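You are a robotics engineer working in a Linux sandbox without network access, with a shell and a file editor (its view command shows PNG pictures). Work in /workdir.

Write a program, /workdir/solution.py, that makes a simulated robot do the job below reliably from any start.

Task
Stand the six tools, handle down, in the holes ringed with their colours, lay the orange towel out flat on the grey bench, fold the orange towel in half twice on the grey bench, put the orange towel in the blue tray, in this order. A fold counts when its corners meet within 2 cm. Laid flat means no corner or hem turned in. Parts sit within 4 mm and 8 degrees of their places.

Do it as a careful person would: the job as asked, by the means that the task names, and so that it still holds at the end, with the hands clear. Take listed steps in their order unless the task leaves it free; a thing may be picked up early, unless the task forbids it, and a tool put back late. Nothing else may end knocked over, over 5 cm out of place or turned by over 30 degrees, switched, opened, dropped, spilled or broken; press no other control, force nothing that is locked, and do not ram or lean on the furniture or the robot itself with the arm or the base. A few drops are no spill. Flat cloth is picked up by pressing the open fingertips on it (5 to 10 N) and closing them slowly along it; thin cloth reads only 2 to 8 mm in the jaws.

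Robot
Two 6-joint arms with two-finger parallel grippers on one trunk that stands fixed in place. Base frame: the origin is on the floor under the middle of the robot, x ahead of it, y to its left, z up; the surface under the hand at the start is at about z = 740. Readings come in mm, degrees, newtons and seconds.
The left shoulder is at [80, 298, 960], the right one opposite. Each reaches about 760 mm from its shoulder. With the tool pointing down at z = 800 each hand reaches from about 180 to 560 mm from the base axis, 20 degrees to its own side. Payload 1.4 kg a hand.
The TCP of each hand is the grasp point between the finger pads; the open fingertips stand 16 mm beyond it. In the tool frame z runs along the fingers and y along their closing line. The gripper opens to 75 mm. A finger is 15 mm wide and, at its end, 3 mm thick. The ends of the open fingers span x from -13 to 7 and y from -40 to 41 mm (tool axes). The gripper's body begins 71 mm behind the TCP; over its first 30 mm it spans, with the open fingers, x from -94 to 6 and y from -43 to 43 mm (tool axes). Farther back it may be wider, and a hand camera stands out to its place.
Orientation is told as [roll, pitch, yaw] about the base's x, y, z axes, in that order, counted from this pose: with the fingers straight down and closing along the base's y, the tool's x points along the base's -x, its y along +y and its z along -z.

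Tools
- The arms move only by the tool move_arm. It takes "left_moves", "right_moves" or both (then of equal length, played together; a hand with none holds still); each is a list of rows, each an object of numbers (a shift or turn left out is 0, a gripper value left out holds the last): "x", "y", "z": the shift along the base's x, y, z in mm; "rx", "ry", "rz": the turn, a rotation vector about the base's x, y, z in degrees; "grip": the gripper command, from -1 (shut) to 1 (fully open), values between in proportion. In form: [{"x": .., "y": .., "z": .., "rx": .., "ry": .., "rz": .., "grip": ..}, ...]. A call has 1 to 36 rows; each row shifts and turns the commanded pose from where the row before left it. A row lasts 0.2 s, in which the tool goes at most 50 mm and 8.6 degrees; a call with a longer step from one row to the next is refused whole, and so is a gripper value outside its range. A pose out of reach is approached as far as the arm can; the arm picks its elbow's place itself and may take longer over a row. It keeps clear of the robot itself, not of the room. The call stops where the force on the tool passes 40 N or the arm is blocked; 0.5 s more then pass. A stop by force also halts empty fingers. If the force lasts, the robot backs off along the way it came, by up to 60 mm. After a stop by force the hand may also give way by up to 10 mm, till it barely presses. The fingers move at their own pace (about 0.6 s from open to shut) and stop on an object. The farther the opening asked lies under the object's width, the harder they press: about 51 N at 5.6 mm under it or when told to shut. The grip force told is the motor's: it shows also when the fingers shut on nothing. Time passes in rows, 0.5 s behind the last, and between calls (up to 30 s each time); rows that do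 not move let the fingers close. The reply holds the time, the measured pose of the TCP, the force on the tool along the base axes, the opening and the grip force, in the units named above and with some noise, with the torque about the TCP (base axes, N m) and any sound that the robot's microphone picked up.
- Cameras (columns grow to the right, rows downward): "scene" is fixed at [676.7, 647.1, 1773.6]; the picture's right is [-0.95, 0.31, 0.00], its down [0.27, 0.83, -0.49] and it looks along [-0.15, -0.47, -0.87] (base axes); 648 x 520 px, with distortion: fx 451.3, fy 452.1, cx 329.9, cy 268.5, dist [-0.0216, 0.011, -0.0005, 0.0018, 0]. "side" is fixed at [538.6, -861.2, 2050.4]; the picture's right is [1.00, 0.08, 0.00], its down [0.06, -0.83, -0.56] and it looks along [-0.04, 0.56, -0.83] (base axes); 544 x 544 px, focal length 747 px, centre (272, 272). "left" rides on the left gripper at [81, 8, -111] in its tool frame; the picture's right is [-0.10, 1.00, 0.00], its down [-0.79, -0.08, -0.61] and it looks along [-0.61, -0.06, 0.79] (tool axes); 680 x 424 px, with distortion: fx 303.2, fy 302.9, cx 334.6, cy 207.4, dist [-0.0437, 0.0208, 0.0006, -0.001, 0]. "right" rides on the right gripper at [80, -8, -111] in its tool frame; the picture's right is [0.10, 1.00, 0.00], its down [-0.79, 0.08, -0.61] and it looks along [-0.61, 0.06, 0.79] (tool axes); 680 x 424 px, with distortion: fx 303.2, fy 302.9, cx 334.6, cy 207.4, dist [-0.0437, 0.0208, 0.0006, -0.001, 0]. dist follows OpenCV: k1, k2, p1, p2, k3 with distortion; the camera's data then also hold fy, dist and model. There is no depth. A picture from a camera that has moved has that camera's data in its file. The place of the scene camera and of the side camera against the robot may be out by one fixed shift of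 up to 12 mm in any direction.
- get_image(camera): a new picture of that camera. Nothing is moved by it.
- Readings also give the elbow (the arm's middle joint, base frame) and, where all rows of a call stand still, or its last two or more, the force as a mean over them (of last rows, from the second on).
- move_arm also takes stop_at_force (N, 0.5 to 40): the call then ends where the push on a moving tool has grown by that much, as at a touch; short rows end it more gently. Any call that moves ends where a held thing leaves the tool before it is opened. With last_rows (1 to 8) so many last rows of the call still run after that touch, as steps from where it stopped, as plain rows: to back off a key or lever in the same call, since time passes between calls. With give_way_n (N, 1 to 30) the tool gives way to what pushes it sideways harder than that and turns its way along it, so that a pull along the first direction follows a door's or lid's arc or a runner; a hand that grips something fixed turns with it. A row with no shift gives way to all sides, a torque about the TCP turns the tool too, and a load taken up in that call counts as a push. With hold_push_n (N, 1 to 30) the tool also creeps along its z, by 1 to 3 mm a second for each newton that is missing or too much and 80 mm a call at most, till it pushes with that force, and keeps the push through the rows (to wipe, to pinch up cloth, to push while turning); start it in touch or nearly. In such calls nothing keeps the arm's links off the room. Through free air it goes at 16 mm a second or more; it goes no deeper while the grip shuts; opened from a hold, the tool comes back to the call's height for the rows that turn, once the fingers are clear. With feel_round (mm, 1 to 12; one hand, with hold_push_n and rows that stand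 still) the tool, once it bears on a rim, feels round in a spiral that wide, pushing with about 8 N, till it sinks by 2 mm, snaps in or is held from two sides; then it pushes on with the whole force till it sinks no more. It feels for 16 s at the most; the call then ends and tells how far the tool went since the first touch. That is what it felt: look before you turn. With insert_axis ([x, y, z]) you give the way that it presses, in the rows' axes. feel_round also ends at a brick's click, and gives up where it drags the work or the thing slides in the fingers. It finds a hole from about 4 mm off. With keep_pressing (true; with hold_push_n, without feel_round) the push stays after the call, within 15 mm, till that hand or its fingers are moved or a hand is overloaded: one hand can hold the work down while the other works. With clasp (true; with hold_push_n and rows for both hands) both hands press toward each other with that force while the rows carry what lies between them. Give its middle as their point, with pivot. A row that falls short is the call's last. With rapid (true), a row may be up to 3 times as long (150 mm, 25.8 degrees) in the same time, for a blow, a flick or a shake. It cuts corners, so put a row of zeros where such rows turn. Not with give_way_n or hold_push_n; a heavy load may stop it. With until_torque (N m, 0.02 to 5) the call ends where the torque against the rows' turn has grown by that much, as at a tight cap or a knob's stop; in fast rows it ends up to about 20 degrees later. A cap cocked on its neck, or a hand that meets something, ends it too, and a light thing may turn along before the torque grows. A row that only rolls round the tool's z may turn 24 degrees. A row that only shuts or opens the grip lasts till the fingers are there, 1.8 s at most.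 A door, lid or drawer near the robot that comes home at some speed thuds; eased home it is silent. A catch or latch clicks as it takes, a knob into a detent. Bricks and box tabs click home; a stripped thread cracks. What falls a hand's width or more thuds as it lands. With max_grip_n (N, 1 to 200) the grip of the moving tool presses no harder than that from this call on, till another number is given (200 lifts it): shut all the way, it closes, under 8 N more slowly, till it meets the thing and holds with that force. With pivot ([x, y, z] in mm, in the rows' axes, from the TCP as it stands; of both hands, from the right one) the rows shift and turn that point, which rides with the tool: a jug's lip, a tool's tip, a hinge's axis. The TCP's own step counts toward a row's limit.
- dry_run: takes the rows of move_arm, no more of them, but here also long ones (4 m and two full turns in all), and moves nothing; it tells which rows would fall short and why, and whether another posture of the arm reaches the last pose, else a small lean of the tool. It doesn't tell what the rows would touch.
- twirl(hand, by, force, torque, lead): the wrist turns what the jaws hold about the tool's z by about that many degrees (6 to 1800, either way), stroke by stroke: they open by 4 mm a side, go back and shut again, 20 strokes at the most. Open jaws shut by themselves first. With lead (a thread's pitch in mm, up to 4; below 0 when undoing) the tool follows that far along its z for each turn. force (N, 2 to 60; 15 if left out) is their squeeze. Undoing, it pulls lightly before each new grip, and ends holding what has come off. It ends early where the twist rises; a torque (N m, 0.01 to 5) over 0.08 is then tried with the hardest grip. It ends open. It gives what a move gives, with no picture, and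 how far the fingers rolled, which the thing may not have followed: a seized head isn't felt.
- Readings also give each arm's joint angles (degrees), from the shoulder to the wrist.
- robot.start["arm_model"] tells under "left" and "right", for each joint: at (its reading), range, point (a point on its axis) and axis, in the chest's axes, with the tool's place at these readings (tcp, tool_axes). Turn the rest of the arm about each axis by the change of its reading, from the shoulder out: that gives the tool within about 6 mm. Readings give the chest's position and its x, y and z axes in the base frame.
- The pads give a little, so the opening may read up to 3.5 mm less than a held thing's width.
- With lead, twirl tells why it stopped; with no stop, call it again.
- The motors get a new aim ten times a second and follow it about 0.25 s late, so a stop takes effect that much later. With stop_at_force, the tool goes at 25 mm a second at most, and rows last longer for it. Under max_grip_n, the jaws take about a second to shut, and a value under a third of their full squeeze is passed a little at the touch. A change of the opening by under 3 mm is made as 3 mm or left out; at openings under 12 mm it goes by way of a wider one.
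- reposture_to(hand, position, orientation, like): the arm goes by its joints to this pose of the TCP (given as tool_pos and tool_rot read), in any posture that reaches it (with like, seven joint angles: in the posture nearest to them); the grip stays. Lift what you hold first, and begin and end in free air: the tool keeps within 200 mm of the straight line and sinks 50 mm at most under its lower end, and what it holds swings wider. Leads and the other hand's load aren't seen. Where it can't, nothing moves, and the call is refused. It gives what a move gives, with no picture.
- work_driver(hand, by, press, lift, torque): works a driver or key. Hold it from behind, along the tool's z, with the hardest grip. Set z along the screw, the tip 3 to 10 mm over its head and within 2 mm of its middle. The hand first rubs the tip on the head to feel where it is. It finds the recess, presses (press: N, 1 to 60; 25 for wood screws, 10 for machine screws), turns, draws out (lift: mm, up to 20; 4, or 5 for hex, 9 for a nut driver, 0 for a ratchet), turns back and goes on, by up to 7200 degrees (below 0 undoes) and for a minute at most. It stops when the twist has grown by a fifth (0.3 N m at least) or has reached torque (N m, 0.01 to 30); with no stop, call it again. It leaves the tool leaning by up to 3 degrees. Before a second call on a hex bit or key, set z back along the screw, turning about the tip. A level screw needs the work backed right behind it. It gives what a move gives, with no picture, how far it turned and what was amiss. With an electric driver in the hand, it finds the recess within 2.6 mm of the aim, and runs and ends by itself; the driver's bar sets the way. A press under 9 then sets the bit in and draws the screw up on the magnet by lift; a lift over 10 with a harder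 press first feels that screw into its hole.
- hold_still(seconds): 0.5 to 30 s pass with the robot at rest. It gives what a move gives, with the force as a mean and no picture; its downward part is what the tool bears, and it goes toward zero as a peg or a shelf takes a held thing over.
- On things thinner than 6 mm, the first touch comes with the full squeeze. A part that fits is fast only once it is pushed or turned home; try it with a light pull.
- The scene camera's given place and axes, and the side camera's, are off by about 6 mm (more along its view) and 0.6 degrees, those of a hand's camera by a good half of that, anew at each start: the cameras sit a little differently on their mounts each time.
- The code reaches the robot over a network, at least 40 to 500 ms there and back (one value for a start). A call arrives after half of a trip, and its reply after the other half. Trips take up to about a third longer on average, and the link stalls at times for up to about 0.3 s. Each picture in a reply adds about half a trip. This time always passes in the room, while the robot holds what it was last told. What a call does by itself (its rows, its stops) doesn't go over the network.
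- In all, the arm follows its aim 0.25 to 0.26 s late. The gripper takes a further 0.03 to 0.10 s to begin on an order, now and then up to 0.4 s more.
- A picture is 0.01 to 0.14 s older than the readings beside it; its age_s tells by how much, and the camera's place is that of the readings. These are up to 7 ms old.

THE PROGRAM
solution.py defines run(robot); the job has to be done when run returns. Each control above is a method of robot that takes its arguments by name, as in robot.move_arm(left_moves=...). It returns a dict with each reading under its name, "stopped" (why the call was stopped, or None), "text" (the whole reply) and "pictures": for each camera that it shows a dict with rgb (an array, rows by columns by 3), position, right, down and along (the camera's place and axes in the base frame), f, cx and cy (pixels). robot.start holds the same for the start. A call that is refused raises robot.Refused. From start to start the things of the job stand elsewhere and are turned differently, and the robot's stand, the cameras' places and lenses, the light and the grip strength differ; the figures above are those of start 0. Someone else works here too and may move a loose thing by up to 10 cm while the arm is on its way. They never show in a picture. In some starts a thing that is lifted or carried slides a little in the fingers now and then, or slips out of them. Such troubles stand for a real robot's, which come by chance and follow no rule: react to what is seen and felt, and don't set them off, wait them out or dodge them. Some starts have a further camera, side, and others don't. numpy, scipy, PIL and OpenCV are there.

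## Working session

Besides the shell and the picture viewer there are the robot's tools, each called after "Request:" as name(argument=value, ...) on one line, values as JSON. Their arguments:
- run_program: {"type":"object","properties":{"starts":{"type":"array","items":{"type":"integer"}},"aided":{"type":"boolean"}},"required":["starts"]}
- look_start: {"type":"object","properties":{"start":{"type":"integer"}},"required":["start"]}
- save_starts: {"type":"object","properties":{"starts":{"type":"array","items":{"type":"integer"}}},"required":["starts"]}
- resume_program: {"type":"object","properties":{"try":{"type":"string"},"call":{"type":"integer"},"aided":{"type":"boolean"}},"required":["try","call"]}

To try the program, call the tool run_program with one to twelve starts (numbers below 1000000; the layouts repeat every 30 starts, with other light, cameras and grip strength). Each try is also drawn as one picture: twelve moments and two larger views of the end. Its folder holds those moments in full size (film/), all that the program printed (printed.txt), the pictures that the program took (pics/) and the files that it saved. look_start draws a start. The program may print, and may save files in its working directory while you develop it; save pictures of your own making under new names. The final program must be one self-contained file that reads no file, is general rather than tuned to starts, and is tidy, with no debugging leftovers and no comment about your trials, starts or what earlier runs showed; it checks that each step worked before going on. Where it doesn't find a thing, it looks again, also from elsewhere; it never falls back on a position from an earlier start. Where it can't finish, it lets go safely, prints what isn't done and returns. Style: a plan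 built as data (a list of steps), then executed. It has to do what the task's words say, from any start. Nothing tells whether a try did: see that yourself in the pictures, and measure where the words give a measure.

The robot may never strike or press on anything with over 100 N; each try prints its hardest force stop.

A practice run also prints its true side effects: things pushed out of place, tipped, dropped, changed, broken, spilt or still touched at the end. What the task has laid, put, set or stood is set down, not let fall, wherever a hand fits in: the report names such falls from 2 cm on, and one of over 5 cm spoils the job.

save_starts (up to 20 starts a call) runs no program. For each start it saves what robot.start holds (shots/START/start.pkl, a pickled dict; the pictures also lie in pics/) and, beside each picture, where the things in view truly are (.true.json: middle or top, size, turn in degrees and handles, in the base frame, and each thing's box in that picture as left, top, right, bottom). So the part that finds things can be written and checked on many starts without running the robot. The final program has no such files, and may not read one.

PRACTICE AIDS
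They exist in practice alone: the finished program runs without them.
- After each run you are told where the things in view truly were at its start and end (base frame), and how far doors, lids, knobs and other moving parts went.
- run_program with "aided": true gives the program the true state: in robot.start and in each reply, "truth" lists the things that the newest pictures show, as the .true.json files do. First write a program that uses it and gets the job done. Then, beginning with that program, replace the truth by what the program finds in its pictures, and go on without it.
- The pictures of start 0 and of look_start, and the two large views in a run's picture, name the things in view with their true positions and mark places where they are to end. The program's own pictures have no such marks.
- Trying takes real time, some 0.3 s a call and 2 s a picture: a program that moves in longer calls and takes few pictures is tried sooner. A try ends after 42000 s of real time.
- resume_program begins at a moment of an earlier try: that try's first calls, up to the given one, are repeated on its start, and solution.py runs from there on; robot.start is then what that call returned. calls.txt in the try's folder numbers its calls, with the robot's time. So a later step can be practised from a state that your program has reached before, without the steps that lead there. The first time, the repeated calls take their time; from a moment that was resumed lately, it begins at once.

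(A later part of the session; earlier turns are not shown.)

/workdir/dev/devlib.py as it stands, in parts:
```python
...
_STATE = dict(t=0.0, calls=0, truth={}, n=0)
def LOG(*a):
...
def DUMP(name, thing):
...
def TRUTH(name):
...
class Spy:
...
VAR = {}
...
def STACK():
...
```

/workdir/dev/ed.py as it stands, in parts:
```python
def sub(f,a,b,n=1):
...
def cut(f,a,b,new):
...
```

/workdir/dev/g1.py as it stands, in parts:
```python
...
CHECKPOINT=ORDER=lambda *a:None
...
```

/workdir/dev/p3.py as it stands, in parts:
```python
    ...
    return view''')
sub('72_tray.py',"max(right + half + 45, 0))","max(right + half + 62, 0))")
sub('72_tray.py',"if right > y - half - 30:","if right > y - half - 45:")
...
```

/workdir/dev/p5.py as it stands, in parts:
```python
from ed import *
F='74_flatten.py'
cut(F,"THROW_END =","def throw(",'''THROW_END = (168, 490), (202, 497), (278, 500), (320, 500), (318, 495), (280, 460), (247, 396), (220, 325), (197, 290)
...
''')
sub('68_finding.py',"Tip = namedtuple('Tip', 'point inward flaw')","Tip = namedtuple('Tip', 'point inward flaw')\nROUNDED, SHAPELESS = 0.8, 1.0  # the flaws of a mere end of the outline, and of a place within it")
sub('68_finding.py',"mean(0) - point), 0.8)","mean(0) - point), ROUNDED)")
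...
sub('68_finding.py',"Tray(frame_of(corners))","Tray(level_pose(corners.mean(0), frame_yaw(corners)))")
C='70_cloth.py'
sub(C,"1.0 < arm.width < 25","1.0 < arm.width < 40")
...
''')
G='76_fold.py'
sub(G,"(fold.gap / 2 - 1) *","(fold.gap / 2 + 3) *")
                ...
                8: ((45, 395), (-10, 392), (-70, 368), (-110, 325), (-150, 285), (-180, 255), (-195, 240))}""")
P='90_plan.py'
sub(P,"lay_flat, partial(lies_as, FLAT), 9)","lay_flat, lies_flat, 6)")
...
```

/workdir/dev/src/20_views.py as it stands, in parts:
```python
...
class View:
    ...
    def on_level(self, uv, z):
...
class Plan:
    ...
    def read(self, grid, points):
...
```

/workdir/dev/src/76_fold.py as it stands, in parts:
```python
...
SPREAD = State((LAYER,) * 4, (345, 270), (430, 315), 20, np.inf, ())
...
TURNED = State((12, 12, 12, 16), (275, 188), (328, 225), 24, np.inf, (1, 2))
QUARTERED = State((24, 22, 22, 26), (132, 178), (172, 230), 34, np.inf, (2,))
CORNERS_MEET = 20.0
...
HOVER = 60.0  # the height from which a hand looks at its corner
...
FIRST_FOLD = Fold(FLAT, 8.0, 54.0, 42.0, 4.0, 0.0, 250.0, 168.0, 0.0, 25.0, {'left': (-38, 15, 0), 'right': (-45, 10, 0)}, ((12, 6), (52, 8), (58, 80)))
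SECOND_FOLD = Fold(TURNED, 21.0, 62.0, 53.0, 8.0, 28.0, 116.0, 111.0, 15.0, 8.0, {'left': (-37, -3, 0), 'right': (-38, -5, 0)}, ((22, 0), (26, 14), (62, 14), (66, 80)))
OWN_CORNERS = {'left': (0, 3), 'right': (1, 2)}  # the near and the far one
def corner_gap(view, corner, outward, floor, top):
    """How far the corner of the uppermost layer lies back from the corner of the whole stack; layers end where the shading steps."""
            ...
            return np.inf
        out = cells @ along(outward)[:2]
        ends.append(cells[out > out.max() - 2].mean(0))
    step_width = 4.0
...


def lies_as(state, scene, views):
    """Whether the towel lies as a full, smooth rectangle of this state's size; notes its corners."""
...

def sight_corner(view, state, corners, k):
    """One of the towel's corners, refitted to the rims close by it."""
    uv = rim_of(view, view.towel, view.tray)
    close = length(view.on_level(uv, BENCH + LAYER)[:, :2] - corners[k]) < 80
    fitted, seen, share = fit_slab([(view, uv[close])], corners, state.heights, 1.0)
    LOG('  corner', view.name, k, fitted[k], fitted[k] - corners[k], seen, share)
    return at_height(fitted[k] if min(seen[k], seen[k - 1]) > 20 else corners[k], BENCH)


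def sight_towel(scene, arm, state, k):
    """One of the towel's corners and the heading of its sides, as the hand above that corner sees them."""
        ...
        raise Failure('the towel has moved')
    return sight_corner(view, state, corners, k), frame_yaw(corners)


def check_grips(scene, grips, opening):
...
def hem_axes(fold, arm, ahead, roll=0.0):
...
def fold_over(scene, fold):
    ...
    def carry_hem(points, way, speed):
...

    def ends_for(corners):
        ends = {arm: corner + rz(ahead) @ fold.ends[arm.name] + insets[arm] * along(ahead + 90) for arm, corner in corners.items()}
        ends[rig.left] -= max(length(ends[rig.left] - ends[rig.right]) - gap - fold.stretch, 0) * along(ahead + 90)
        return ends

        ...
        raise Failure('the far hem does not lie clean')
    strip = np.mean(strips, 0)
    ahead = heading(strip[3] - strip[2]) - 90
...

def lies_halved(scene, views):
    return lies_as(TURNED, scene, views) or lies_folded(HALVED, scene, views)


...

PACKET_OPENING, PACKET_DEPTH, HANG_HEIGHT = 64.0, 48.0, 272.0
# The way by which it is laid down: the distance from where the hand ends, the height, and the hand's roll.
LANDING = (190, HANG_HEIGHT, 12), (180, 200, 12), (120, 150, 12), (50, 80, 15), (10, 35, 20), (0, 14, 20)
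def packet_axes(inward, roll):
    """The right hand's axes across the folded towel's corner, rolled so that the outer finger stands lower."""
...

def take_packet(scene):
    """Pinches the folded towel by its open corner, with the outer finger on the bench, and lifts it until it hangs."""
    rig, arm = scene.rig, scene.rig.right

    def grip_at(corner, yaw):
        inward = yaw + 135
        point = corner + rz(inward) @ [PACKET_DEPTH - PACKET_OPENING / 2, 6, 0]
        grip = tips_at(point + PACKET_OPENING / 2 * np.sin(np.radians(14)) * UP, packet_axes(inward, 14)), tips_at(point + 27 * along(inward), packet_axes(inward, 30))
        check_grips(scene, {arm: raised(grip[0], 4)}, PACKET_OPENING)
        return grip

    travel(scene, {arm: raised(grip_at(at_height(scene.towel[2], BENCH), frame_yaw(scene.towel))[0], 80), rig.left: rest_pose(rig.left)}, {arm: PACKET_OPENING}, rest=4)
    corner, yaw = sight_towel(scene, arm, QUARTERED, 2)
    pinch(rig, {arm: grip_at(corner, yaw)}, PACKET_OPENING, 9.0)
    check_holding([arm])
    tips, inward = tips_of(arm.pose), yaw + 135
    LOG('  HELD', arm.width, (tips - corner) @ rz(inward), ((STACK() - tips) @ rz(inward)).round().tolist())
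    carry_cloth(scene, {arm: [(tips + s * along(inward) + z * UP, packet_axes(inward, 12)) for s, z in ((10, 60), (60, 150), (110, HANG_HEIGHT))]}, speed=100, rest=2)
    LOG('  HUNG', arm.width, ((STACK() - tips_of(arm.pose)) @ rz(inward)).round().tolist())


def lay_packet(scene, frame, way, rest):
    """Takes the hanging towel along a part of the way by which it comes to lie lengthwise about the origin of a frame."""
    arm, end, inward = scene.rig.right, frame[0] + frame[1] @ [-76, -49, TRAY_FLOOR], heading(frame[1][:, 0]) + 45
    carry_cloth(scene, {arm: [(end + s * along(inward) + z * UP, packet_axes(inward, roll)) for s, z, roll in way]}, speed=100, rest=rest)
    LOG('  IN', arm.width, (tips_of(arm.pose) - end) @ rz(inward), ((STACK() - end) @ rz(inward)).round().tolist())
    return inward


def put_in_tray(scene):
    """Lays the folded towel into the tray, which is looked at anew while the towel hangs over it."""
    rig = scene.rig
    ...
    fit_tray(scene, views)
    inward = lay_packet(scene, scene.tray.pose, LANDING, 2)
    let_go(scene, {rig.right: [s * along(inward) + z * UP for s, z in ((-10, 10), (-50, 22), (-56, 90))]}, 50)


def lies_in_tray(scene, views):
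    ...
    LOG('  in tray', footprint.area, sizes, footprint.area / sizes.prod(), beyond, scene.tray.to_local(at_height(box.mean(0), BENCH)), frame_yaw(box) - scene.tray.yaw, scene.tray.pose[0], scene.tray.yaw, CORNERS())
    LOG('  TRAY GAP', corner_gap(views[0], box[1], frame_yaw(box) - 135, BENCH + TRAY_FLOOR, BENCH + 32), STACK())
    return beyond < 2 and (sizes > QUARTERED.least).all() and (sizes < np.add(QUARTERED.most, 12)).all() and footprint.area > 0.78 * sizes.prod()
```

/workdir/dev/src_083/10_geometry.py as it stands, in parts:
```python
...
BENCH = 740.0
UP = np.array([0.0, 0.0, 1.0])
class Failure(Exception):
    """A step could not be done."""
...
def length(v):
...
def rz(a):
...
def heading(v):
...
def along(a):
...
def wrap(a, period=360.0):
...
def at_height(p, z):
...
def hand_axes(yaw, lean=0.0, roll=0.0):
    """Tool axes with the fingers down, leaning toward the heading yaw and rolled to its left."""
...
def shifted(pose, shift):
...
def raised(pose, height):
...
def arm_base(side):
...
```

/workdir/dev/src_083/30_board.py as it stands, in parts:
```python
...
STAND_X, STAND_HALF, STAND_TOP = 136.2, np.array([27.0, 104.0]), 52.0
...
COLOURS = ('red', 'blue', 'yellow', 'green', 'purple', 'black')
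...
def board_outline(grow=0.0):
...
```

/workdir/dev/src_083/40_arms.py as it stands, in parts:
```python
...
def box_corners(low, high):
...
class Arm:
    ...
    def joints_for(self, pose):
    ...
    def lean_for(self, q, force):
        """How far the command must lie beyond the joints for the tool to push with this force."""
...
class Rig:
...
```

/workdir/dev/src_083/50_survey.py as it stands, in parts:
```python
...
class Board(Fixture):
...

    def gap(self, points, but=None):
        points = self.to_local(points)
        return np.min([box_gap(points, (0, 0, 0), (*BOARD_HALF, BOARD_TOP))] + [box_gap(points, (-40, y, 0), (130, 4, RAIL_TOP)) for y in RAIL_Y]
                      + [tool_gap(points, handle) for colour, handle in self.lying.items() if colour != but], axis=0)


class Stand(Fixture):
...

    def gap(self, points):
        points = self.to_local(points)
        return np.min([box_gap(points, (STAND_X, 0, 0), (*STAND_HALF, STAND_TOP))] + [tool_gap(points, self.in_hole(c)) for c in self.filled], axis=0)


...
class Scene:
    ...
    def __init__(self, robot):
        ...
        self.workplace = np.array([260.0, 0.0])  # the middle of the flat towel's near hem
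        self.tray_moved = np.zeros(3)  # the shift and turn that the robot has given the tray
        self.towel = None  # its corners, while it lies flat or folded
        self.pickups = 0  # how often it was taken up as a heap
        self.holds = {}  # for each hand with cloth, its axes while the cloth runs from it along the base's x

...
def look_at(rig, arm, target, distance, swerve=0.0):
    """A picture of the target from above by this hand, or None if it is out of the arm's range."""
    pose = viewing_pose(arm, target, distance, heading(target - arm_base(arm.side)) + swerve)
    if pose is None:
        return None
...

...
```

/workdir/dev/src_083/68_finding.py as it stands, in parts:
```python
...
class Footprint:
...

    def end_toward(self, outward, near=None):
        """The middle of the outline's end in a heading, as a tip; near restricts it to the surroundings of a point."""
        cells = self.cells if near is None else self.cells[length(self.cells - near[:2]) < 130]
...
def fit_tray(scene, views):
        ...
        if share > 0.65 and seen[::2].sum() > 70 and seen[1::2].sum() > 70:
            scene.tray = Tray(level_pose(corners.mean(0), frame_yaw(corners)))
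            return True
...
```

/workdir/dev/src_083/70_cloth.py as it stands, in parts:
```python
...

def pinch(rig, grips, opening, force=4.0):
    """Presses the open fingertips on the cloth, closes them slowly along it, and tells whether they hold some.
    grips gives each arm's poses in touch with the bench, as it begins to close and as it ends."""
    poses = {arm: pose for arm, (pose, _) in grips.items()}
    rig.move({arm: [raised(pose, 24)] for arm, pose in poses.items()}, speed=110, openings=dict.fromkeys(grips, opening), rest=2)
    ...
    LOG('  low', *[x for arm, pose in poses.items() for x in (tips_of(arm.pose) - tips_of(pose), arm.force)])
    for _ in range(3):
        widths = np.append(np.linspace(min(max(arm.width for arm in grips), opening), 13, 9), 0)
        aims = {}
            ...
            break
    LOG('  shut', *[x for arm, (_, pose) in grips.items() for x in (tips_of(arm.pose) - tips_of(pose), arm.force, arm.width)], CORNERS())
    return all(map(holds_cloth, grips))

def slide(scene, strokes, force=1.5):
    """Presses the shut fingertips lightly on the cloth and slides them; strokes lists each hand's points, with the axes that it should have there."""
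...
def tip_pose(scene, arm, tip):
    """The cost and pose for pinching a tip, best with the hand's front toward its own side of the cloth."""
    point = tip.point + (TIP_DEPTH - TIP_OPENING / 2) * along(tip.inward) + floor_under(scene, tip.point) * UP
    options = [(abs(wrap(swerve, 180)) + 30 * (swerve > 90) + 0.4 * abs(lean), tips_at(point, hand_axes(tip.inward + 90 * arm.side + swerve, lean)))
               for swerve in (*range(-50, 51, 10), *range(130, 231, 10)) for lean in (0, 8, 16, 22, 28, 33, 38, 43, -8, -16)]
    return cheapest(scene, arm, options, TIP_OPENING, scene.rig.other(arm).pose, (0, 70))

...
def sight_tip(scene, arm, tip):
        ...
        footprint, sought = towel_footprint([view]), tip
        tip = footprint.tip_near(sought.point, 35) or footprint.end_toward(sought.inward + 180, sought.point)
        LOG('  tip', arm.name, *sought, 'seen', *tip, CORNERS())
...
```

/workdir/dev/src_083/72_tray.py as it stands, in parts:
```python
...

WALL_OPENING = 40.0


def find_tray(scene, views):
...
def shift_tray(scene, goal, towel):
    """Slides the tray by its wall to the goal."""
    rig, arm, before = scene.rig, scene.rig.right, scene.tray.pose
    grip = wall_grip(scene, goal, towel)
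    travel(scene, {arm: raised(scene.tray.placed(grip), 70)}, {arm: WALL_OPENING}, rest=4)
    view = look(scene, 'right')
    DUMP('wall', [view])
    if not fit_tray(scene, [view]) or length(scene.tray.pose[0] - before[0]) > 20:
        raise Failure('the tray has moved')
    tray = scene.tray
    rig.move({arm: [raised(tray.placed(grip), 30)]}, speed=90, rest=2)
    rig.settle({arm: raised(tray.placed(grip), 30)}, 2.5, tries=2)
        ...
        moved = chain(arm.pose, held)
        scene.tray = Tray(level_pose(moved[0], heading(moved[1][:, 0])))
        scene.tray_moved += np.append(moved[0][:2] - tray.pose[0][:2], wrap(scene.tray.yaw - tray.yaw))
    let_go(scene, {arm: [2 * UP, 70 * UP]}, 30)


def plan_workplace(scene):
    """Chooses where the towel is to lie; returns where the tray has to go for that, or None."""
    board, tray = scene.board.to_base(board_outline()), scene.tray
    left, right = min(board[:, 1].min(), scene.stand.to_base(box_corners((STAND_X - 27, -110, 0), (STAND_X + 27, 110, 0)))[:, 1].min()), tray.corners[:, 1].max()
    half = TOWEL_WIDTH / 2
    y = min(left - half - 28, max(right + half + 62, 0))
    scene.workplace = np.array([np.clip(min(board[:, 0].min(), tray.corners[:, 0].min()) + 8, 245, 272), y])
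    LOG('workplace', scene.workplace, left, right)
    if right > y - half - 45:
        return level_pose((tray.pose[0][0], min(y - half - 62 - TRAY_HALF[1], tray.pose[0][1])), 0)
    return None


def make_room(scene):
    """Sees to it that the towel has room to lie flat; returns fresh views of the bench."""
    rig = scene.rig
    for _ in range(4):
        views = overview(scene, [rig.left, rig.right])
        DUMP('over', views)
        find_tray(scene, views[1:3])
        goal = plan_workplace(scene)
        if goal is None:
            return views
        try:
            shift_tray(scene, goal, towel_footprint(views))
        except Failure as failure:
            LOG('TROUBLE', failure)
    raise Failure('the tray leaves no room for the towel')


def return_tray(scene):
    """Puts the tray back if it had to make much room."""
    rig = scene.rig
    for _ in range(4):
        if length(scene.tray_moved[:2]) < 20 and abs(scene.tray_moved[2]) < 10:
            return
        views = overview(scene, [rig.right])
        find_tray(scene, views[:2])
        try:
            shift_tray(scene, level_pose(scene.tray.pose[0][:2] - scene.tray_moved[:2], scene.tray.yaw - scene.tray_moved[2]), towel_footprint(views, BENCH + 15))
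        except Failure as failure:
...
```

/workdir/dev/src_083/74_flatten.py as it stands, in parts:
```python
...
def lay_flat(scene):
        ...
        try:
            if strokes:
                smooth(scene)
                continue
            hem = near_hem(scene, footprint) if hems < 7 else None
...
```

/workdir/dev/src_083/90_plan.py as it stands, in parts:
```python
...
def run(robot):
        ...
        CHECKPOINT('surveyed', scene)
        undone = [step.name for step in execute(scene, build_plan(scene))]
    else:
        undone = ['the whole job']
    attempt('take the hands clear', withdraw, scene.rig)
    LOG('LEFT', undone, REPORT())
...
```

```bash
cd /workdir/dev; grep -n "look_at(" src/*.py; cat > /tmp/e.py <<'E'
from ed import *
# --- tray accounting
sub('50_survey.py', """        self.tray_moved = np.zeros(3)  # the shift and turn that the robot has given the tray
""", """        self.tray_moved = np.zeros(3)  # the shift and turn that the robot has given the tray
        self.tray_touched = False  # whether it may have given it more since the tray was last seen
""")
sub('50_survey.py', """    def gap(self, points, but=None):
        \"\"\"How far each point is from the rigid things on the bench.\"\"\"
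""", """    def note_tray(self, xy, yaw):
        if self.tray_touched:
            self.tray_moved += np.append(xy[:2] - self.tray.pose[0][:2], wrap(yaw - self.tray.yaw, 180))
        self.tray, self.tray_touched = Tray(level_pose(xy, yaw)), False

    @property
    def tray_home(self):
        \"\"\"The tray as it would stand without the robot's doing.\"\"\"
        return Tray(level_pose(self.tray.pose[0][:2] - self.tray_moved[:2], self.tray.yaw - self.tray_moved[2]))

    def gap(self, points, but=None):
        \"\"\"How far each point is from the rigid things on the bench.\"\"\"
""")
sub('50_survey.py', """    def gap(self, points):
        points = self.to_local(points)
        wall =""", """    def is_near(self, other, distance, angle):
        return length(self.pose[0] - other.pose[0]) < distance and abs(wrap(self.yaw - other.yaw, 180)) < angle

    def gap(self, points):
        points = self.to_local(points)
        wall =""")
sub('50_survey.py', """    pose = viewing_pose(arm, target, distance, heading(target - arm_base(arm.side)) + swerve)
    if pose is None:""", """    poses = (viewing_pose(arm, target, distance, heading(target - arm_base(arm.side)) + swerve - more * arm.side) for more in (0, 45, 90))
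    pose = next((pose for pose in poses if pose), None)
    if pose is None:""")
sub('68_finding.py', "scene.tray = Tray(level_pose(corners.mean(0), frame_yaw(corners)))", "scene.note_tray(corners.mean(0), frame_yaw(corners))")
sub('72_tray.py', """        scene.tray = Tray(level_pose(moved[0], heading(moved[1][:, 0])))
        scene.tray_moved += np.append(moved[0][:2] - tray.pose[0][:2], wrap(scene.tray.yaw - tray.yaw))
    let_go(""", """        scene.note_tray(moved[0], heading(moved[1][:, 0]))
        scene.tray_touched = True
    let_go(""")
sub('72_tray.py', "    tray = scene.tray\n    rig.move({arm: [raised(tray.placed(grip), 30)]}", "    tray, scene.tray_touched = scene.tray, True\n    rig.move({arm: [raised(tray.placed(grip), 30)]}")
sub('72_tray.py', """    rig, arm, before = scene.rig, scene.rig.right, scene.tray.pose
    grip =""", """    rig, arm, before = scene.rig, scene.rig.right, scene.tray
    goal = level_pose(goal.pose[0], before.yaw + wrap(goal.yaw - before.yaw, 180))
    grip =""")
sub('72_tray.py', "length(scene.tray.pose[0] - before[0]) > 20:", "length(scene.tray.pose[0] - before.pose[0]) > 20 or abs(scene.tray.yaw - before.yaw) > 10:")
cut('72_tray.py', 'def plan_workplace', None, '''def plan_workplace(scene):
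    """Chooses where the towel is to lie; returns the tray as it has to stand for that."""
    board, home = scene.board.to_base(board_outline()), scene.tray_home
    left, right = min(board[:, 1].min(), scene.stand.to_base(box_corners((STAND_X - 27, -110, 0), (STAND_X + 27, 110, 0)))[:, 1].min()), home.corners[:, 1].max()
    half = TOWEL_WIDTH / 2
    y = min(left - half - 28, max(right + half + 62, 0))
    scene.workplace = np.array([np.clip(min(board[:, 0].min(), home.corners[:, 0].min()) + 8, 245, 272), y])
    LOG('workplace', scene.workplace, left, right, 'moved', scene.tray_moved, TRUTH('blue tray') and (TRUTH('blue tray')['centre'], TRUTH('blue tray')['yaw']))
    if right < y - half - 48:
        return home
    return Tray(level_pose((home.pose[0][0], min(y - half - 62 - TRAY_HALF[1], home.pose[0][1])), 0))


def make_room(scene):
    """Sees to it that the towel has room to lie flat; returns fresh views of the bench."""
    rig = scene.rig
    for tries in range(5):
        views = overview(scene, [rig.left, rig.right])
        DUMP('over', views)
        find_tray(scene, views[1:3])
        goal = plan_workplace(scene)
        if scene.tray.corners[:, 1].max() < scene.workplace[1] - TOWEL_WIDTH / 2 - 42 and (tries or scene.tray.is_near(goal, 45, 15)):
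            return views
        try:
            shift_tray(scene, goal, towel_footprint(views))
        except Failure as failure:
            LOG('TROUBLE', failure)
    raise Failure('the tray leaves no room for the towel')


def return_tray(scene):
    """Puts the tray back if it had to make much room, or was dragged."""
    rig = scene.rig
    for _ in range(5):
        views = overview(scene, [rig.right])
        find_tray(scene, views[:2])
        LOG('  home', scene.tray_moved)
        if scene.tray.is_near(scene.tray_home, 22, 12):
            return
        try:
            shift_tray(scene, scene.tray_home, towel_footprint(views, BENCH + 15))
        except Failure as failure:
            LOG('TROUBLE', failure)
    raise Failure('the tray is not back in its place')
''')
sub('74_flatten.py', """        try:
            if strokes:
                smooth(scene)""", """        scene.tray_touched = True
        try:
            if strokes:
                smooth(scene)""")
# --- tips
sub('68_finding.py', '''    def end_toward(self, outward, near=None):
        """The middle of the outline's end in a heading, as a tip; near restricts it to the surroundings of a point."""''',
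'''    def end_toward(self, outward, near=None, pull=0.0):
        """The middle of the outline's end in a heading, as a tip; near restricts it to the surroundings of a point, to which pull draws it."""''')
sub('68_finding.py', "        out = cells @ along(outward)[:2]\n        middle", "        out = cells @ along(outward)[:2] - (pull * length(cells - near[:2]) if pull else 0)\n        middle")
sub('70_cloth.py', """    for _ in range(3):
        travel(scene, {arm: raised(reach_tip(scene, arm, tip), 70)}""", """    first = tip
    for _ in range(3):
        travel(scene, {arm: raised(reach_tip(scene, arm, tip), 70)}""")
sub('70_cloth.py', "footprint.end_toward(sought.inward + 180, sought.point)", "footprint.end_toward(first.inward + 180, first.point, 0.6)")
sub('70_cloth.py', """    options = [(abs(wrap(swerve, 180)) + 30 * (swerve > 90) + 0.4 * abs(lean), tips_at(point, hand_axes(tip.inward + 90 * arm.side + swerve, lean)))
               for swerve in (*range(-50, 51, 10), *range(130, 231, 10)) for lean in (0, 8, 16, 22, 28, 33, 38, 43, -8, -16)]
""", """    swerves = [swerve for swerve in (*range(-50, 51, 10), *range(130, 231, 10))
               if scene.tray.gap(point + np.outer(np.linspace(-36, 36, 9), along(tip.inward + swerve))).min() > 14]
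    options = [(abs(wrap(swerve, 180)) + 30 * (swerve > 90) + 0.4 * abs(lean), tips_at(point, hand_axes(tip.inward + 90 * arm.side + swerve, lean)))
               for swerve in swerves for lean in (0, 8, 16, 22, 28, 33, 38, 43, -8, -16)]
""")
sub('70_cloth.py', "best with the hand's front toward its own side of the cloth.", "best with the hand's front toward its own side of the cloth, and never across the tray's wall.")
# --- rub / spread
cut('70_cloth.py', 'def pinch(', '    poses = {arm: pose for arm, (pose, _)', '''def rub(rig, grips, opening, widths, force):
    """Presses the fingertips down while they go through these widths; from the opening to the last width, each hand goes from its first pose to its second."""
    aims = {}
    for arm, grip in grips.items():
        track = [arm.joints_for(raised(pose_between(*grip, (w - opening) / (widths[-1] - opening)), 1)) for w in np.append(widths[0], widths)]
        aims[arm] = [a + arm.lean_for(q, -(force + 0.3 * (k % 2)) * UP) for k, (a, q) in enumerate(zip(arm.aims(track), track))]
    return rig.play(aims, dict.fromkeys(grips, [None, None, *widths[1:]]), rest=3)


def pinch(rig, grips, opening, force=4.0):
    """Presses the open fingertips on the cloth, closes them slowly along it, and tells whether they hold some.

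    grips gives each arm's poses in touch with the bench, as it begins to close and as it ends."""
''')
cut('70_cloth.py', "        widths = np.append(np.linspace(min(max(", "    LOG('  shut'", """        if rub(rig, grips, opening, np.append(np.linspace(min(max(arm.width for arm in grips), opening), 13, 9), 0), force):
            break
""")
sub('70_cloth.py', 'def slide(', '''def spread(rig, poses, forward, force):
    """Sets the fingertips on the cloth side by side and parts them, so that one holds it while the other strokes it out in a direction."""
    narrow, wide = 13.0, 13.0 + VAR.get('stroke', 44)
    rig.move({arm: [raised(pose, 22)] for arm, pose in poses.items()}, speed=110, openings=dict.fromkeys(poses, narrow), rest=2)
    rig.settle({arm: raised(pose, 22) for arm, pose in poses.items()}, 2.5, 16 * UP, (1, 1, 0.3), tries=2)
    rig.move({arm: [raised(pose, 2)] for arm, pose in poses.items()}, speed=45, rest=1)
    LOG('  on', *[x for arm, pose in poses.items() for x in (tips_of(arm.pose) - tips_of(pose), arm.force)], STACK())
    rub(rig, {arm: (pose, shifted(pose, (wide - narrow) / 2 * forward)) for arm, pose in poses.items()}, narrow, np.linspace(narrow, wide, 9), force)
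    LOG('  spread', *[x for arm, pose in poses.items() for x in (tips_of(arm.pose) - tips_of(pose), arm.force, arm.width)], STACK())
    rig.move({arm: [raised(arm.pose, 25), raised(arm.pose, 60)] for arm in poses}, speed=80, rest=3)


def slide(''')
# --- folds
cut('76_fold.py', 'def sight_corner', 'def sight_towel', '''def sight_corner(view, state, corners, k):
    """The towel's corners, refitted to the rims close by one of them."""
    uv = rim_of(view, view.towel, view.tray)
    close = length(view.on_level(uv, BENCH + LAYER)[:, :2] - corners[k]) < 80
    fitted, seen, share = fit_slab([(view, uv[close])], corners, state.heights, 1.0)
    LOG('  corner', view.name, k, fitted[k], fitted[k] - corners[k], seen, share)
    return fitted if max(seen[k], seen[k - 1]) > 20 else corners


''')
sub('76_fold.py', "    return sight_corner(view, state, corners, k), frame_yaw(corners)", "    return at_height(sight_corner(view, state, corners, k)[k], BENCH), frame_yaw(corners)")
cut('76_fold.py', "    def ends_for(corners):", "        ends[rig.left] -=", """    def ends_for(strips):
        ends = {arm: at_height(strip[OWN_CORNERS[arm.name][1]], BENCH) + rz(ahead) @ fold.ends[arm.name] + insets[arm] * along(ahead + 90) for arm, strip in strips.items()}
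""")
cut('76_fold.py', "    strip = np.mean(strips, 0)", "def lies_halved", """    strip, height = np.mean(strips, 0), 10 + fold.state.heights[2]
    ahead, strips = heading(strip[3] - strip[2]) - 90, dict.fromkeys(arms, strip)
    ends = ends_for(strips)
    carry_hem(ends, [(-0.84 * fold.radius, 1.02 * fold.radius, 0), (-45, HOVER, fold.roll)], 90)
    for _ in range(4):
        views = [look(scene, arm.name) for arm in arms]
        DUMP('near', views)
        strips = {arm: sight_corner(view, fold.state, strips[arm], OWN_CORNERS[arm.name][1]) for arm, view in zip(arms, views)}
        ends = ends_for(strips)
        LOG('  down', *[x for arm in ends for x in (ends[arm][:2], (tips_of(arm.pose) - ends[arm]) @ rz(ahead), arm.width)], 'gap', gap, length(ends[rig.left] - ends[rig.right]), STACK())
        if max(abs((end - tips_of(arm.pose)) @ along(ahead)) for arm, end in ends.items()) < 3.5:
            break
        carry_hem(ends, [(0, height, fold.roll)], 60)
        rig.settle({arm: tips_at(end + height * UP, arm.pose[1]) for arm, end in ends.items()}, 2.0, 16 * UP, (1, 1, 0.3), tries=3)
    let_go(scene, dict.fromkeys(arms, [s * along(ahead) + z * UP for s, z in fold.release]), 50)
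    rig.grip(arms, [50] * 2)
    DUMP('released', [look(scene, arm.name) for arm in arms]); LOG('  RELEASED', ahead, STACK())
    top = 2 * fold.state.heights[2]
    spread(rig, {arm: tips_at(end + VAR.get('from', -8) * along(ahead) + top * UP, hem_axes(fold, arm, ahead)) for arm, end in ends.items()}, along(ahead), VAR.get('press', 2))
    DUMP('spread', [look(scene, arm.name) for arm in arms]); LOG('  SPREAD', ahead, STACK())
    if fold.state is TURNED:
        arm = rig.right; corner = at_height(strips[arm][2], BENCH)
        carry(scene, {arm: [(corner + rz(ahead) @ [-4, 45, 52], hand_axes(ahead + 90, 42))], rig.left: [(tips_of(rig.left.pose) + [0, 40, 30], rig.left.pose[1])]}, rest=4)
        DUMP('oblique', [look(scene, 'right')]); LOG('  OBLIQUE', STACK())


""")
sub('76_fold.py', "{'left': (-37, -3, 0), 'right': (-38, -5, 0)}", "{'left': (-44, -3, 0), 'right': (-47, -5, 0)}")
# --- carry
cut('76_fold.py', "PACKET_OPENING, PACKET_DEPTH, HANG_HEIGHT =", "# The way by which", """Hold = namedtuple('Hold', 'across opening depth follow side run')
HANG_HEIGHT = 272.0
HOLD = Hold(90.0, 64.0, 56.0, 27.0, 30.0, 20.0)
""")
cut('76_fold.py', "def take_packet", "def put_in_tray", '''def take_packet(scene):
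    """Pinches the folded towel by its open corner, with the outer finger on the bench, and lifts it until it hangs."""
    rig, arm = scene.rig, scene.rig.right

    def grip_at(corner, yaw):
        inward = yaw + HOLD.across
        point = corner + rz(inward) @ [HOLD.depth - HOLD.opening / 2, HOLD.side, 0]
        grip = tips_at(point + HOLD.opening / 2 * np.sin(np.radians(14)) * UP, packet_axes(inward, 14)), tips_at(point + HOLD.follow * along(inward), packet_axes(inward, 30))
        check_grips(scene, {arm: raised(grip[0], 4)}, HOLD.opening)
        return grip

    travel(scene, {arm: raised(grip_at(at_height(scene.towel[2], BENCH), frame_yaw(scene.towel))[0], 80), rig.left: rest_pose(rig.left)}, {arm: HOLD.opening}, rest=4)
    corner, yaw = sight_towel(scene, arm, QUARTERED, 2)
    pinch(rig, {arm: grip_at(corner, yaw)}, HOLD.opening, 9.0)
    check_holding([arm])
    tips, inward = tips_of(arm.pose), yaw + HOLD.across
    LOG('  HELD', arm.width, (tips - corner) @ rz(inward), ((STACK() - tips) @ rz(inward)).round().tolist())
    carry_cloth(scene, {arm: [(tips + s * along(inward + HOLD.run) + z * UP, packet_axes(inward, 12)) for s, z in ((10, 60), (60, 150), (110, HANG_HEIGHT))]}, speed=100, rest=2)
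    LOG('  HUNG', arm.width, ((STACK() - tips_of(arm.pose)) @ rz(inward)).round().tolist())


def lay_packet(scene, frame, way, rest):
    """Takes the hanging towel along a part of the way by which it comes to lie lengthwise about the origin of a frame."""
    grip = np.array([-100, -77, TRAY_FLOOR]) + rz(HOLD.across - 90) @ [HOLD.depth - HOLD.opening / 2 + HOLD.follow - 6, HOLD.side, 0]
    arm, end, inward = scene.rig.right, frame[0] + frame[1] @ grip, heading(frame[1][:, 0]) + HOLD.across - 90
    carry_cloth(scene, {arm: [(end + s * along(inward + HOLD.run) + z * UP, packet_axes(inward, roll)) for s, z, roll in way]}, speed=100, rest=rest)
    LOG('  IN', arm.width, (tips_of(arm.pose) - end) @ rz(inward), ((STACK() - end) @ rz(inward)).round().tolist())
    return inward


''')
sub('76_fold.py', "    inward = lay_packet(scene, scene.tray.pose, LANDING, 2)\n", "    scene.tray_touched = True\n    inward = lay_packet(scene, scene.tray.pose, LANDING, 2)\n")
sub('90_plan.py', """        undone = [step.name for step in execute(scene, build_plan(scene))]
""", """        undone = [step.name for step in execute(scene, build_plan(scene))]
        if undone and scene.tray:
            attempt('put the tray back', return_tray, scene)
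""")
E
PYTHONPATH=. python3 /tmp/e.py; grep -n "PACKET_" src/*.py; sed -n 1,30p f1.py
```

```text
src/50_survey.py:211:def look_at(rig, arm, target, distance, swerve=0.0):
src/50_survey.py:238:        views += [view for view in [xy and look_at(rig, rig.left, at_height(xy, BENCH), 400)] if view]
src/60_tools.py:96:            view = look_at(rig, rig.left, fixture.to_base(fixture.middle + [0, shift, 0]), 360, swerve)
src/60_tools.py:114:        views = views + [view for xy in further for view in [look_at(scene.rig, scene.rig.left, at_height(xy, BENCH), 400)] if view]
src/60_tools.py:128:        close = [view for swerve in (-40, 40) for view in [look_at(rig, rig.left, middle, 270, swerve)] if view]
src/72_tray.py:13:        views = [look(scene, 'right')] if xy and look_at(scene.rig, scene.rig.right, at_height(xy, BENCH), 430) else []
src/74_flatten.py:25:            views = [look(scene, arm.name)] if look_at(scene.rig, arm, at_height(xy, BENCH), 430) else []
src/76_fold.py:249:    look_at(scene.rig, scene.rig.right, scene.tray.pose[0], 400)
exec(open('/workdir/dev/env.py').read())
from layouts import things
def scene_of(s):
    class R:
        start=load(f'/workdir/shots/{s}/start.pkl')
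        def get_image(self,camera): return {'pictures':{camera:self.start['pictures'][camera]}}
    sc=Scene(R()); d=things(s); b=d['tool board']
    pose=level_pose(b['centre'],b['yaw']+90)
    sc.board=Board(pose,dict(zip(COLOURS,range(6)))); sc.board.lying={}; sc.stand=Stand(pose,dict(zip(COLOURS,range(6)))); sc.stand.filled=set(COLOURS)
    return sc,d
def tint(v):
    im=v.rgb[...,::-1].copy()
    im[v.free==0]=(im[v.free==0]*0.5+[60,0,60]).astype(np.uint8)
    for m,c in ((v.towel,(0,255,0)),(v.tray,(0,255,255))):
        cv2.drawContours(im,cv2.findContours(m.astype(np.uint8),cv2.RETR_LIST,1)[0],-1,c,1)
    return im
if __name__=='__main__':
    ims=[]
    for s in range(20):
        sc,d=scene_of(s); t=time.time()
        views=[look(sc,n) for n in ('scene','right')]
        L0=LOG; LOG=(lambda *a:None) if s not in (0,3,5,10) else LOG
        ok=fit_tray(sc,views[:1]); LOG=L0
        tr=d['blue tray']; A=np.array(d['orange towel']['own_corners'][2])
        tips=sorted(towel_footprint(views[:1]).tips(),key=lambda t:t.flaw)
        print(s,ok and (sc.tray.pose[0]-tr.get('centre',tr.get('top')))[:2],ok and round(wrap(sc.tray.yaw-tr['yaw']-90,180),1),[((t.point-A)[:2].astype(int).tolist(),int(t.inward),round(float(t.flaw),2)) for t in tips[:3]],round(time.time()-t,1))
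        ims.append(tint(views[0]))
    mont(ims,'/workdir/dev/m.png',5,0.6)
```

```bash
cd /workdir/dev; cat > t13.py <<'E'
HOLDS = {'V1': Hold(135, 75, 60, 32, 6, 0), 'V2': Hold(90, 64, 56, 27, 30, 20), 'V3': Hold(90, 57, 48, 24, 30, 20)}
def carries(scene):
    global HOLD
    r = VAR['rng']; names = list(r.permutation(list(HOLDS)))
    for name in names[:2]:
        HOLD = HOLDS[name]; LOG('CARRY', name, frame_yaw(scene.towel), STACK())
        take_packet(scene)
        inward = lay_packet(scene, raised(level_pose(scene.workplace + [160, -25], 90), -TRAY_FLOOR), LANDING, 2)
        let_go(scene, {scene.rig.right: [s * along(inward) + z * UP for s, z in ((-10, 10), (-50, 22), (-56, 90))]}, 50)
        ok = lies_as(QUARTERED, scene, inspect(scene))
        LOG('CARRIED', ok, frame_yaw(scene.towel), STACK())
        if not ok: raise Failure('packet spoilt')
    HOLD = HOLDS[names[2]]; LOG('CARRY', names[2], frame_yaw(scene.towel), STACK())
    put_in_tray(scene)
def varied(action):
    def act(scene):
        VAR['press'] = float(VAR['rng'].choice([1.5, 4.0])); LOG('FOLDVAR', VAR['press'])
        return action(scene)
    return act
def run(robot):
    global CORNERS_MEET
    robot = Spy(robot)
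    scene = Scene(robot); rig = scene.rig
    survey(scene)
    scene.stand.filled = set(COLOURS); scene.board.lying = {}
    withdraw(rig)
    CHECKPOINT('surveyed', scene)
    r = np.random.default_rng(int(abs(robot.start['left_tool_pos'][0] * 10 + robot.start['right_tool_pos'][1] * 1000)))
    VAR.update(until=850, rng=r); CORNERS_MEET = 70
    plan = build_plan(scene)[6:-2]
    plan[1] = plan[1]._replace(action=varied(plan[1].action))
    plan[3] = plan[3]._replace(action=varied(plan[3].action))
    plan[4] = plan[4]._replace(action=carries)
    while _STATE['t'] < 720:
        left = execute(scene, [Step('', lambda s: None, None, 1)] + plan)
        LOG('LEFT', [s.name for s in left])
    attempt('put the tray back', return_tray, scene)
    withdraw(rig)
E
python3 - <<'E'
import re
s=open('/workdir/dev/src/76_fold.py').read()
s=s.replace("LOG('  TRAY GAP', corner_gap(views[0], box[1], frame_yaw(box) - 135, BENCH + TRAY_FLOOR, BENCH + 32), STACK())","LOG('  TRAY GAP', corner_gap(views[0], box[1], frame_yaw(box) - 135, BENCH + TRAY_FLOOR, BENCH + 32), frame_yaw(box), STACK())")
open('/workdir/dev/src/76_fold.py','w').write(s)
E
time python3 g1.py 0 0 7 14 15 2>&1 | tail; python3 g1.py 1 14 2>&1 | tail -75 | cut -c1-250
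```

```text
0 left [] [] slack (6, 58, 57) room (11, 202) travel (26.64, 157) 45
7 left [] [] slack (6, 77, 55) room (9, 202) travel (13.69, 203) 43
14 left [] [] slack (6, 167, 27) room (6, 195) travel (8.38, 196) 41
15 left [] [] slack (6, 30, 45) room (8, 169) travel (21.09, 102) 36
  TURN -92.23 [54.8  3.8] 120.84 | [[0.0,0.0,0.0],[0.0,0.0,0.0],[0.0,0.0,0.0],[0.0,0.0,0.0]]
   stages {'l': '35/0/46/35 20/0/53/49 5/0/47/49 -10/0/40/49 -25/0/31/49 -41/0/9/49 -56/8/11/47', 'r': '35/0/41/49 20/0/45/49 5/0/49/49 -10/0/52/49 -25/0/55/49 -41/0/45/49 -56/0/25/49'}
   travel 70 0 34.66 52.66
  pressed 1.5 l [-0.9  2.  -4.4] [ 0.8 -1.1 -0.3] r [-1.1 -0.4 -5.5] [ 0.5 -0.5  0.5] | [] None
  slid l miss [ 0.8 -1.5  2.6] [ 0.8 -1.1 -0.3] r miss [0.8 0.5 3.1] [ 0.5 -0.5  0.5] | [] None
  slid l miss [ 0.2 -0.1  3. ] [ 0.8 -1.1 -0.3] r miss [0.1 0.4 2.8] [ 0.5 -0.5  0.5] | [] None
  slid l miss [0.2 0.3 3.6] [ 0.8 -1.1 -0.3] r miss [0.  0.5 2.5] [ 0.5 -0.5  0.5] | [] None
  slid l miss [0.3 0.3 4.4] [ 0.8 -1.1 -0.3] r miss [0.1 0.5 2.4] [ 0.5 -0.5  0.5] | [] None
  slid l miss [0.3 0.3 5.2] [ 0.8 -1.1 -0.3] r miss [0.3 0.7 2.4] [ 0.5 -0.5  0.5] | [] None
  slid l miss [ 1.7 -0.6  5.8] [ 0.8 -1.1 -0.3] r miss [0.5 0.8 2.6] [ 0.5 -0.5  0.5] | [] None
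   carry {'l': '-56/7/24/29 -56/0/17/32', 'r': '-56/0/37/86 -56/0/37/55'}
   carry {'l': '-56/7/15/37', 'r': '-56/0/31/104'}
   travel 70 0 8.55 26.55
   tray rs [ 301.2 -384.3] -10.1 [  0. 176. 224. 184.] 1.0
  slab [[255, 93], [248, -110], [554, -120], [561, 81]] [307. 203. 307. 203.] 1.0 lack [1.  0.1 0.9 0.3] creased 0.0 | [] None
DONE turn the towel lengthwise  | [[0.0,0.0,0.0],[0.0,0.0,0.0],[0.0,0.0,0.0],[0.0,0.0,0.0]]
STEP fold the towel in half again
   travel 70 0 6.72 24.72
  sight left [[-0.0, 1.0], [-0.0, 1.0], [0.0, 0.0], [1.0, 2.0]] [224. 248.  88. 216.] 1.0
  corner left 0 [255.1  93.9] [0.1 0.1] [88.  0.  0. 88.] 1.0
  sight right [[-1.0, -10.0], [-0.0, -1.0], [-0.0, -1.0], [-0.0, -8.0]] [232. 216.  88. 256.] 1.0
  corner right 1 [ 247.9 -110.9] [ 0. -0.] [88. 88.  0.  0.] 1.0
  low [-0.  0.  3.] [ 0.8 -1.1 -0.3] [-0. -0.  3.] [ 0.5 -0.5  0.5]
  shut [-17.3  16.6 -12.7] [ 0.8 -1.1 -0.3] 4 [-17.5 -15.6 -11.5] [ 0.5 -0.5  0.5] 4 | [] None
  held [ 32.2  -5.1 -12.7] 4 [ 33.    4.8 -11.5] 4 | [[0.0,0.0,0.0],[0.0,0.0,0.0],[0.0,0.0,0.0],[0.0,0.0,0.0]]
   carry {'l': '-92/20/40/68 -92/21/42/66 -92/21/41/66', 'r': '87/20/36/68 87/21/38/66 87/21/37/66'}
  apex left 4 [[449.0, -117.0], [457.0, 86.0]] [[-8.0, -0.0], [-7.0, 1.0]] [216. 128. 224. 128.] 1.0 lack [1.1 2.6] | [] None
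  apex right 4 [[449.0, -119.0], [457.0, 79.0]] [[-7.0, -1.0], [-7.0, -7.0]] [224. 128. 216. 128.] 1.0 lack [1.2 0.9] | [] None
   carry {'l': '-92/20/48/60 -89/25/34/60', 'r': '87/20/47/60 84/25/38/60'}
  corner left 3 [457.1  86.9] [0.2 4.4] [ 0.  0. 96. 88.] 1.0
  corner right 2 [ 448.7 -119. ] [-0.2 -1.1] [ 0. 88. 88.  0.] 1.0
  down [412.8  80.6] [-45.   -4.4  60. ] 4 [ 401.8 -117.4] [-44.9   1.1  60. ] 4 gap 195.08 198.27 | [[0.0,0.0,0.0],[0.0,0.0,0.0],[0.0,0.0,0.0],[0.0,0.0,0.0]]
   carry {'l': '-89/25/32/51', 'r': '84/25/37/51'}
  corner left 3 [456.9  87.2] [-0.1  0.3] [ 0.  0. 96. 88.] 1.0
  corner right 2 [ 448.6 -119.3] [-0.1 -0.3] [ 0. 88. 96.  0.] 1.0
  down [412.7  80.9] [ 0.1 -0.3 22. ] 4 [ 401.6 -117.7] [ 0.1  0.3 22. ] 4 gap 195.08 198.86 | [[0.0,0.0,0.0],[0.0,0.0,0.0],[0.0,0.0,0.0],[0.0,0.0,0.0]]
   carry {'l': '-89/25/23/44 -89/25/12/8 -91/25/17/17', 'r': '84/25/30/59 84/25/21/59 84/25/8/71'}
  RELEASED -2.28 | [[0.0,0.0,0.0],[0.0,0.0,0.0],[0.0,0.0,0.0],[0.0,0.0,0.0]]
  on [-0.  0.  2.] [ 0.8 -1.1 -0.3] [-0. -0.  2.] [ 0.5 -0.5  0.5] | [[0.0,0.0,0.0],[0.0,0.0,0.0],[0.0,0.0,0.0],[0.0,0.0,0.0]]
  spread [16.9  2.6 -5.4] [ 0.8 -1.1 -0.3] 57.0 [16.8 -3.9 -4.6] [ 0.5 -0.5  0.5] 57.0 | [[0.0,0.0,0.0],[0.0,0.0,0.0],[0.0,0.0,0.0],[0.0,0.0,0.0]]
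  SPREAD -2.28 | [[0.0,0.0,0.0],[0.0,0.0,0.0],[0.0,0.0,0.0],[0.0,0.0,0.0]]
   carry {'r': '87/42/49/55', 'l': '-92/20/36/63'}
  OBLIQUE | [[0.0,0.0,0.0],[0.0,0.0,0.0],[0.0,0.0,0.0],[0.0,0.0,0.0]]
   travel 70 0 37.35 55.35
   tray rs [ 301.2 -384.3] -10.1 [  0. 176. 224. 184.] 1.0
  slab [[305, 91], [298, -113], [450, -118], [458, 83]] [153. 205. 154. 202.] 1.0 lack [1.1 0.8 1.  0.7] creased 0.0 | [] None
  GAPS [3.2] | [[0.0,0.0,0.0],[0.0,0.0,0.0],[0.0,0.0,0.0],[0.0,0.0,0.0]]
DONE fold the towel in half again  | [[0.0,0.0,0.0],[0.0,0.0,0.0],[0.0,0.0,0.0],[0.0,0.0,0.0]]
STEP put the towel in the tray
   travel 70 0 93.26 111.26
  sight right [[-0.0, -5.0], [1.0, -1.0], [0.0, -0.0], [0.0, -4.0]] [  0. 112. 232. 120.] 1.0
  corner right 2 [ 451.1 -118.9] [-0. -0.] [ 0. 96. 88.  0.] 1.0
  low [-0. -0.  3.] [ 0.5 -0.5  0.5]
  shut [-19.5 -20.7 -28.3] [ 0.5 -0.5  0.5] 4 | [] None
  HELD 4 [ 29.6  48.7 -28.3] [[73.0, 406.0, -712.0], [73.0, 406.0, -712.0], [73.0, 406.0, -712.0], [73.0, 406.0, -712.0]]
   carry {'r': '-2/13/56/64 -2/13/39/151 -2/13/26/174 -2/13/9/169'}
  HUNG 4 [[-31.0, 369.0, -984.0], [-31.0, 369.0, -984.0], [-31.0, 369.0, -984.0], [-31.0, 369.0, -984.0]]
   carry {'r': '-27/13/17/187 -51/13/17/192 -76/13/15/192 -100/13/12/190'}
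  IN 4 [178.5  65.  272. ] [[-308.0, 373.0, -744.0], [-308.0, 373.0, -744.0], [-308.0, 373.0, -744.0], [-308.0, 373.0, -744.0]]
   tray rss [ 301.4 -385.1] -10.0 [104. 328. 296. 320.] 1.0
   carry {'r': '-100/13/12/190 -100/13/29/172 -100/13/42/122 -100/16/24/63 -101/12/17/17 -101/5/23/20'}
  IN 4 [ 0. -0. 14.] [[-309.0, 374.0, -744.0], [-309.0, 374.0, -744.0], [-309.0, 374.0, -744.0], [-309.0, 374.0, -744.0]]
   carry {'r': '-11/5/26/10 -6/38/18/6'}
   travel 70 0 0.0 8.38
   tray rs [ 301.2 -384.3] -10.17 [  0. 176. 216. 192.] 1.0
   tray rs [ 301.2 -384.3] -10.1 [  0. 176. 224. 184.] 1.0
   tray r [ 300.9 -385.2] -10.06 [  0. 136. 240. 184.] 1.0
  in tray 32404.0 [154. 208.] 1.01 -30.9 [-1. -0.  0.] 10.02 [ 300.9 -385.2  740. ] -10.02 | [] None
  TRAY GAP 4.0 0.0 | [[0.0,0.0,0.0],[0.0,0.0,0.0],[0.0,0.0,0.0],[0.0,0.0,0.0]]
DONE put the towel in the tray  | [[0.0,0.0,0.0],[0.0,0.0,0.0],[0.0,0.0,0.0],[0.0,0.0,0.0]]
STEP put the tray back
   travel 70 0 95.92 113.92
   tray rs [ 301.2 -384.3] -10.17 [  0. 176. 216. 192.] 1.0
  home [-0.1  1.1 -0.1]
14 left [] [] slack (6, 167, 27) room (6, 195) travel (8.38, 196) 37
real	2m45.394s
user	2m45.086s
sys	0m5.856s
```

```bash
cd /workdir/dev; cat > /tmp/e.py <<'E'
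from ed import *
sub('72_tray.py', """    if right < y - half - 48:
        return home
    return Tray(level_pose((home.pose[0][0], min(y - half - 62 - TRAY_HALF[1], home.pose[0][1])), 0))""",
"""    x = max(home.pose[0][0], NEAREST_TRAY)
    if right < y - half - 48:
        return Tray(level_pose((x, home.pose[0][1]), home.yaw))
    return Tray(level_pose((x, min(y - half - 62 - TRAY_HALF[1], home.pose[0][1])), 0))""")
sub('72_tray.py', "is_near(goal, 45, 15)", "is_near(goal, 32, 15)")
sub('72_tray.py', "WALL_OPENING = 40.0\n", "WALL_OPENING = 40.0\nNEAREST_TRAY = 400.0  # nearer to the robot, the hand has no room to lay the towel into it\n")
E
PYTHONPATH=. python3 /tmp/e.py; (python3 g1.py 1 14 2>&1 | grep -E "wall|workplace|carry|home|left|TROUBLE" | tail -22| cut -c1-200) & (python3 g1.py 1 5 2>&1 | grep -E "wall|workplace|carry|home|left|TROUBLE" | tail -14| cut -c1-200 > /tmp/o5); wait; cat /tmp/o5; cd ..; dev/build.sh dev/t13.py
```

```text
   carry {'l': '-92/20/48/60 -89/25/34/60', 'r': '87/20/47/60 84/25/38/60'}
  corner left 3 [457.1  86.9] [0.2 4.4] [ 0.  0. 96. 88.] 1.0
   carry {'l': '-89/25/32/51', 'r': '84/25/37/51'}
  corner left 3 [456.9  87.2] [-0.1  0.3] [ 0.  0. 96. 88.] 1.0
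   carry {'l': '-89/25/23/44 -89/25/12/8 -91/25/17/17', 'r': '84/25/30/59 84/25/21/59 84/25/8/71'}
   carry {'r': '87/42/49/55', 'l': '-92/20/36/63'}
   carry {'r': '-2/13/56/64 -2/13/39/151 -2/13/26/174 -2/13/9/169'}
   carry {'r': '-27/13/14/182 -51/13/14/185 -76/13/10/181 -100/20/17/179'}
   carry {'r': '-100/20/17/179 -100/13/21/172 -100/13/36/122 -100/16/42/67 -100/20/26/43 -100/20/23/32'}
   carry {'r': '-100/20/15/11 -100/20/22/54'}
  home [97.8  2.3  0.1]
TROUBLE the tray has moved
  home [97.8  2.3  0.1]
TROUBLE the tray has moved
  home [97.8  2.3  0.1]
TROUBLE the tray has moved
  home [97.8  2.3  0.1]
TROUBLE the tray has moved
  home [97.8  2.3  0.1]
TROUBLE the tray has moved
TROUBLE the tray is not back in its place | [] None 
14 left ['put the tray back'] ['TROUBLE the tray has moved', 'TROUBLE the tray has moved', 'TROUBLE the tray has moved', 'TROUBLE the tray has moved', 'TROUBLE the tray has moved', 'TROUBLE the tray i
  corner left 3 [457.1  49.8] [0.2 4.4] [ 0.  0. 88. 88.] 1.0
   carry {'l': '-89/25/31/25', 'r': '84/25/36/51'}
  corner left 3 [456.9  50.2] [-0.2  0.4] [ 0.  0. 88. 88.] 1.0
   carry {'l': '-91/26/37/11 -76/28/41/9 -91/11/18/22', 'r': '84/25/29/59 84/25/21/59 84/25/8/50'}
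   carry {'r': '87/42/48/55', 'l': '-92/20/36/25'}
   carry {'r': '-2/13/57/67 -2/13/40/153 -2/13/27/179 -2/13/12/176'}
   carry {'r': '-24/13/14/183 -46/13/13/184 -68/13/9/179 -91/21/17/179'}
   carry {'r': '-90/21/17/179 -90/13/22/172 -90/13/38/122 -90/16/46/67 -91/20/31/43 -91/20/28/32'}
   carry {'r': '-91/20/21/11 -91/20/27/61'}
  home [ 27.  -62.5   4.9]
  wall 4 [147. -80.  29.] [ 372.9 -318.7  740. ] [-0.1 -0.3  0.4]
   carry {'r': '85/0/24/55'}
  home [ 0.1  1.  -0.1]
5 left [] [] slack (6, 179, 24) room (9, 57) travel (3.37, 100) 42
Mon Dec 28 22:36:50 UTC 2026
```

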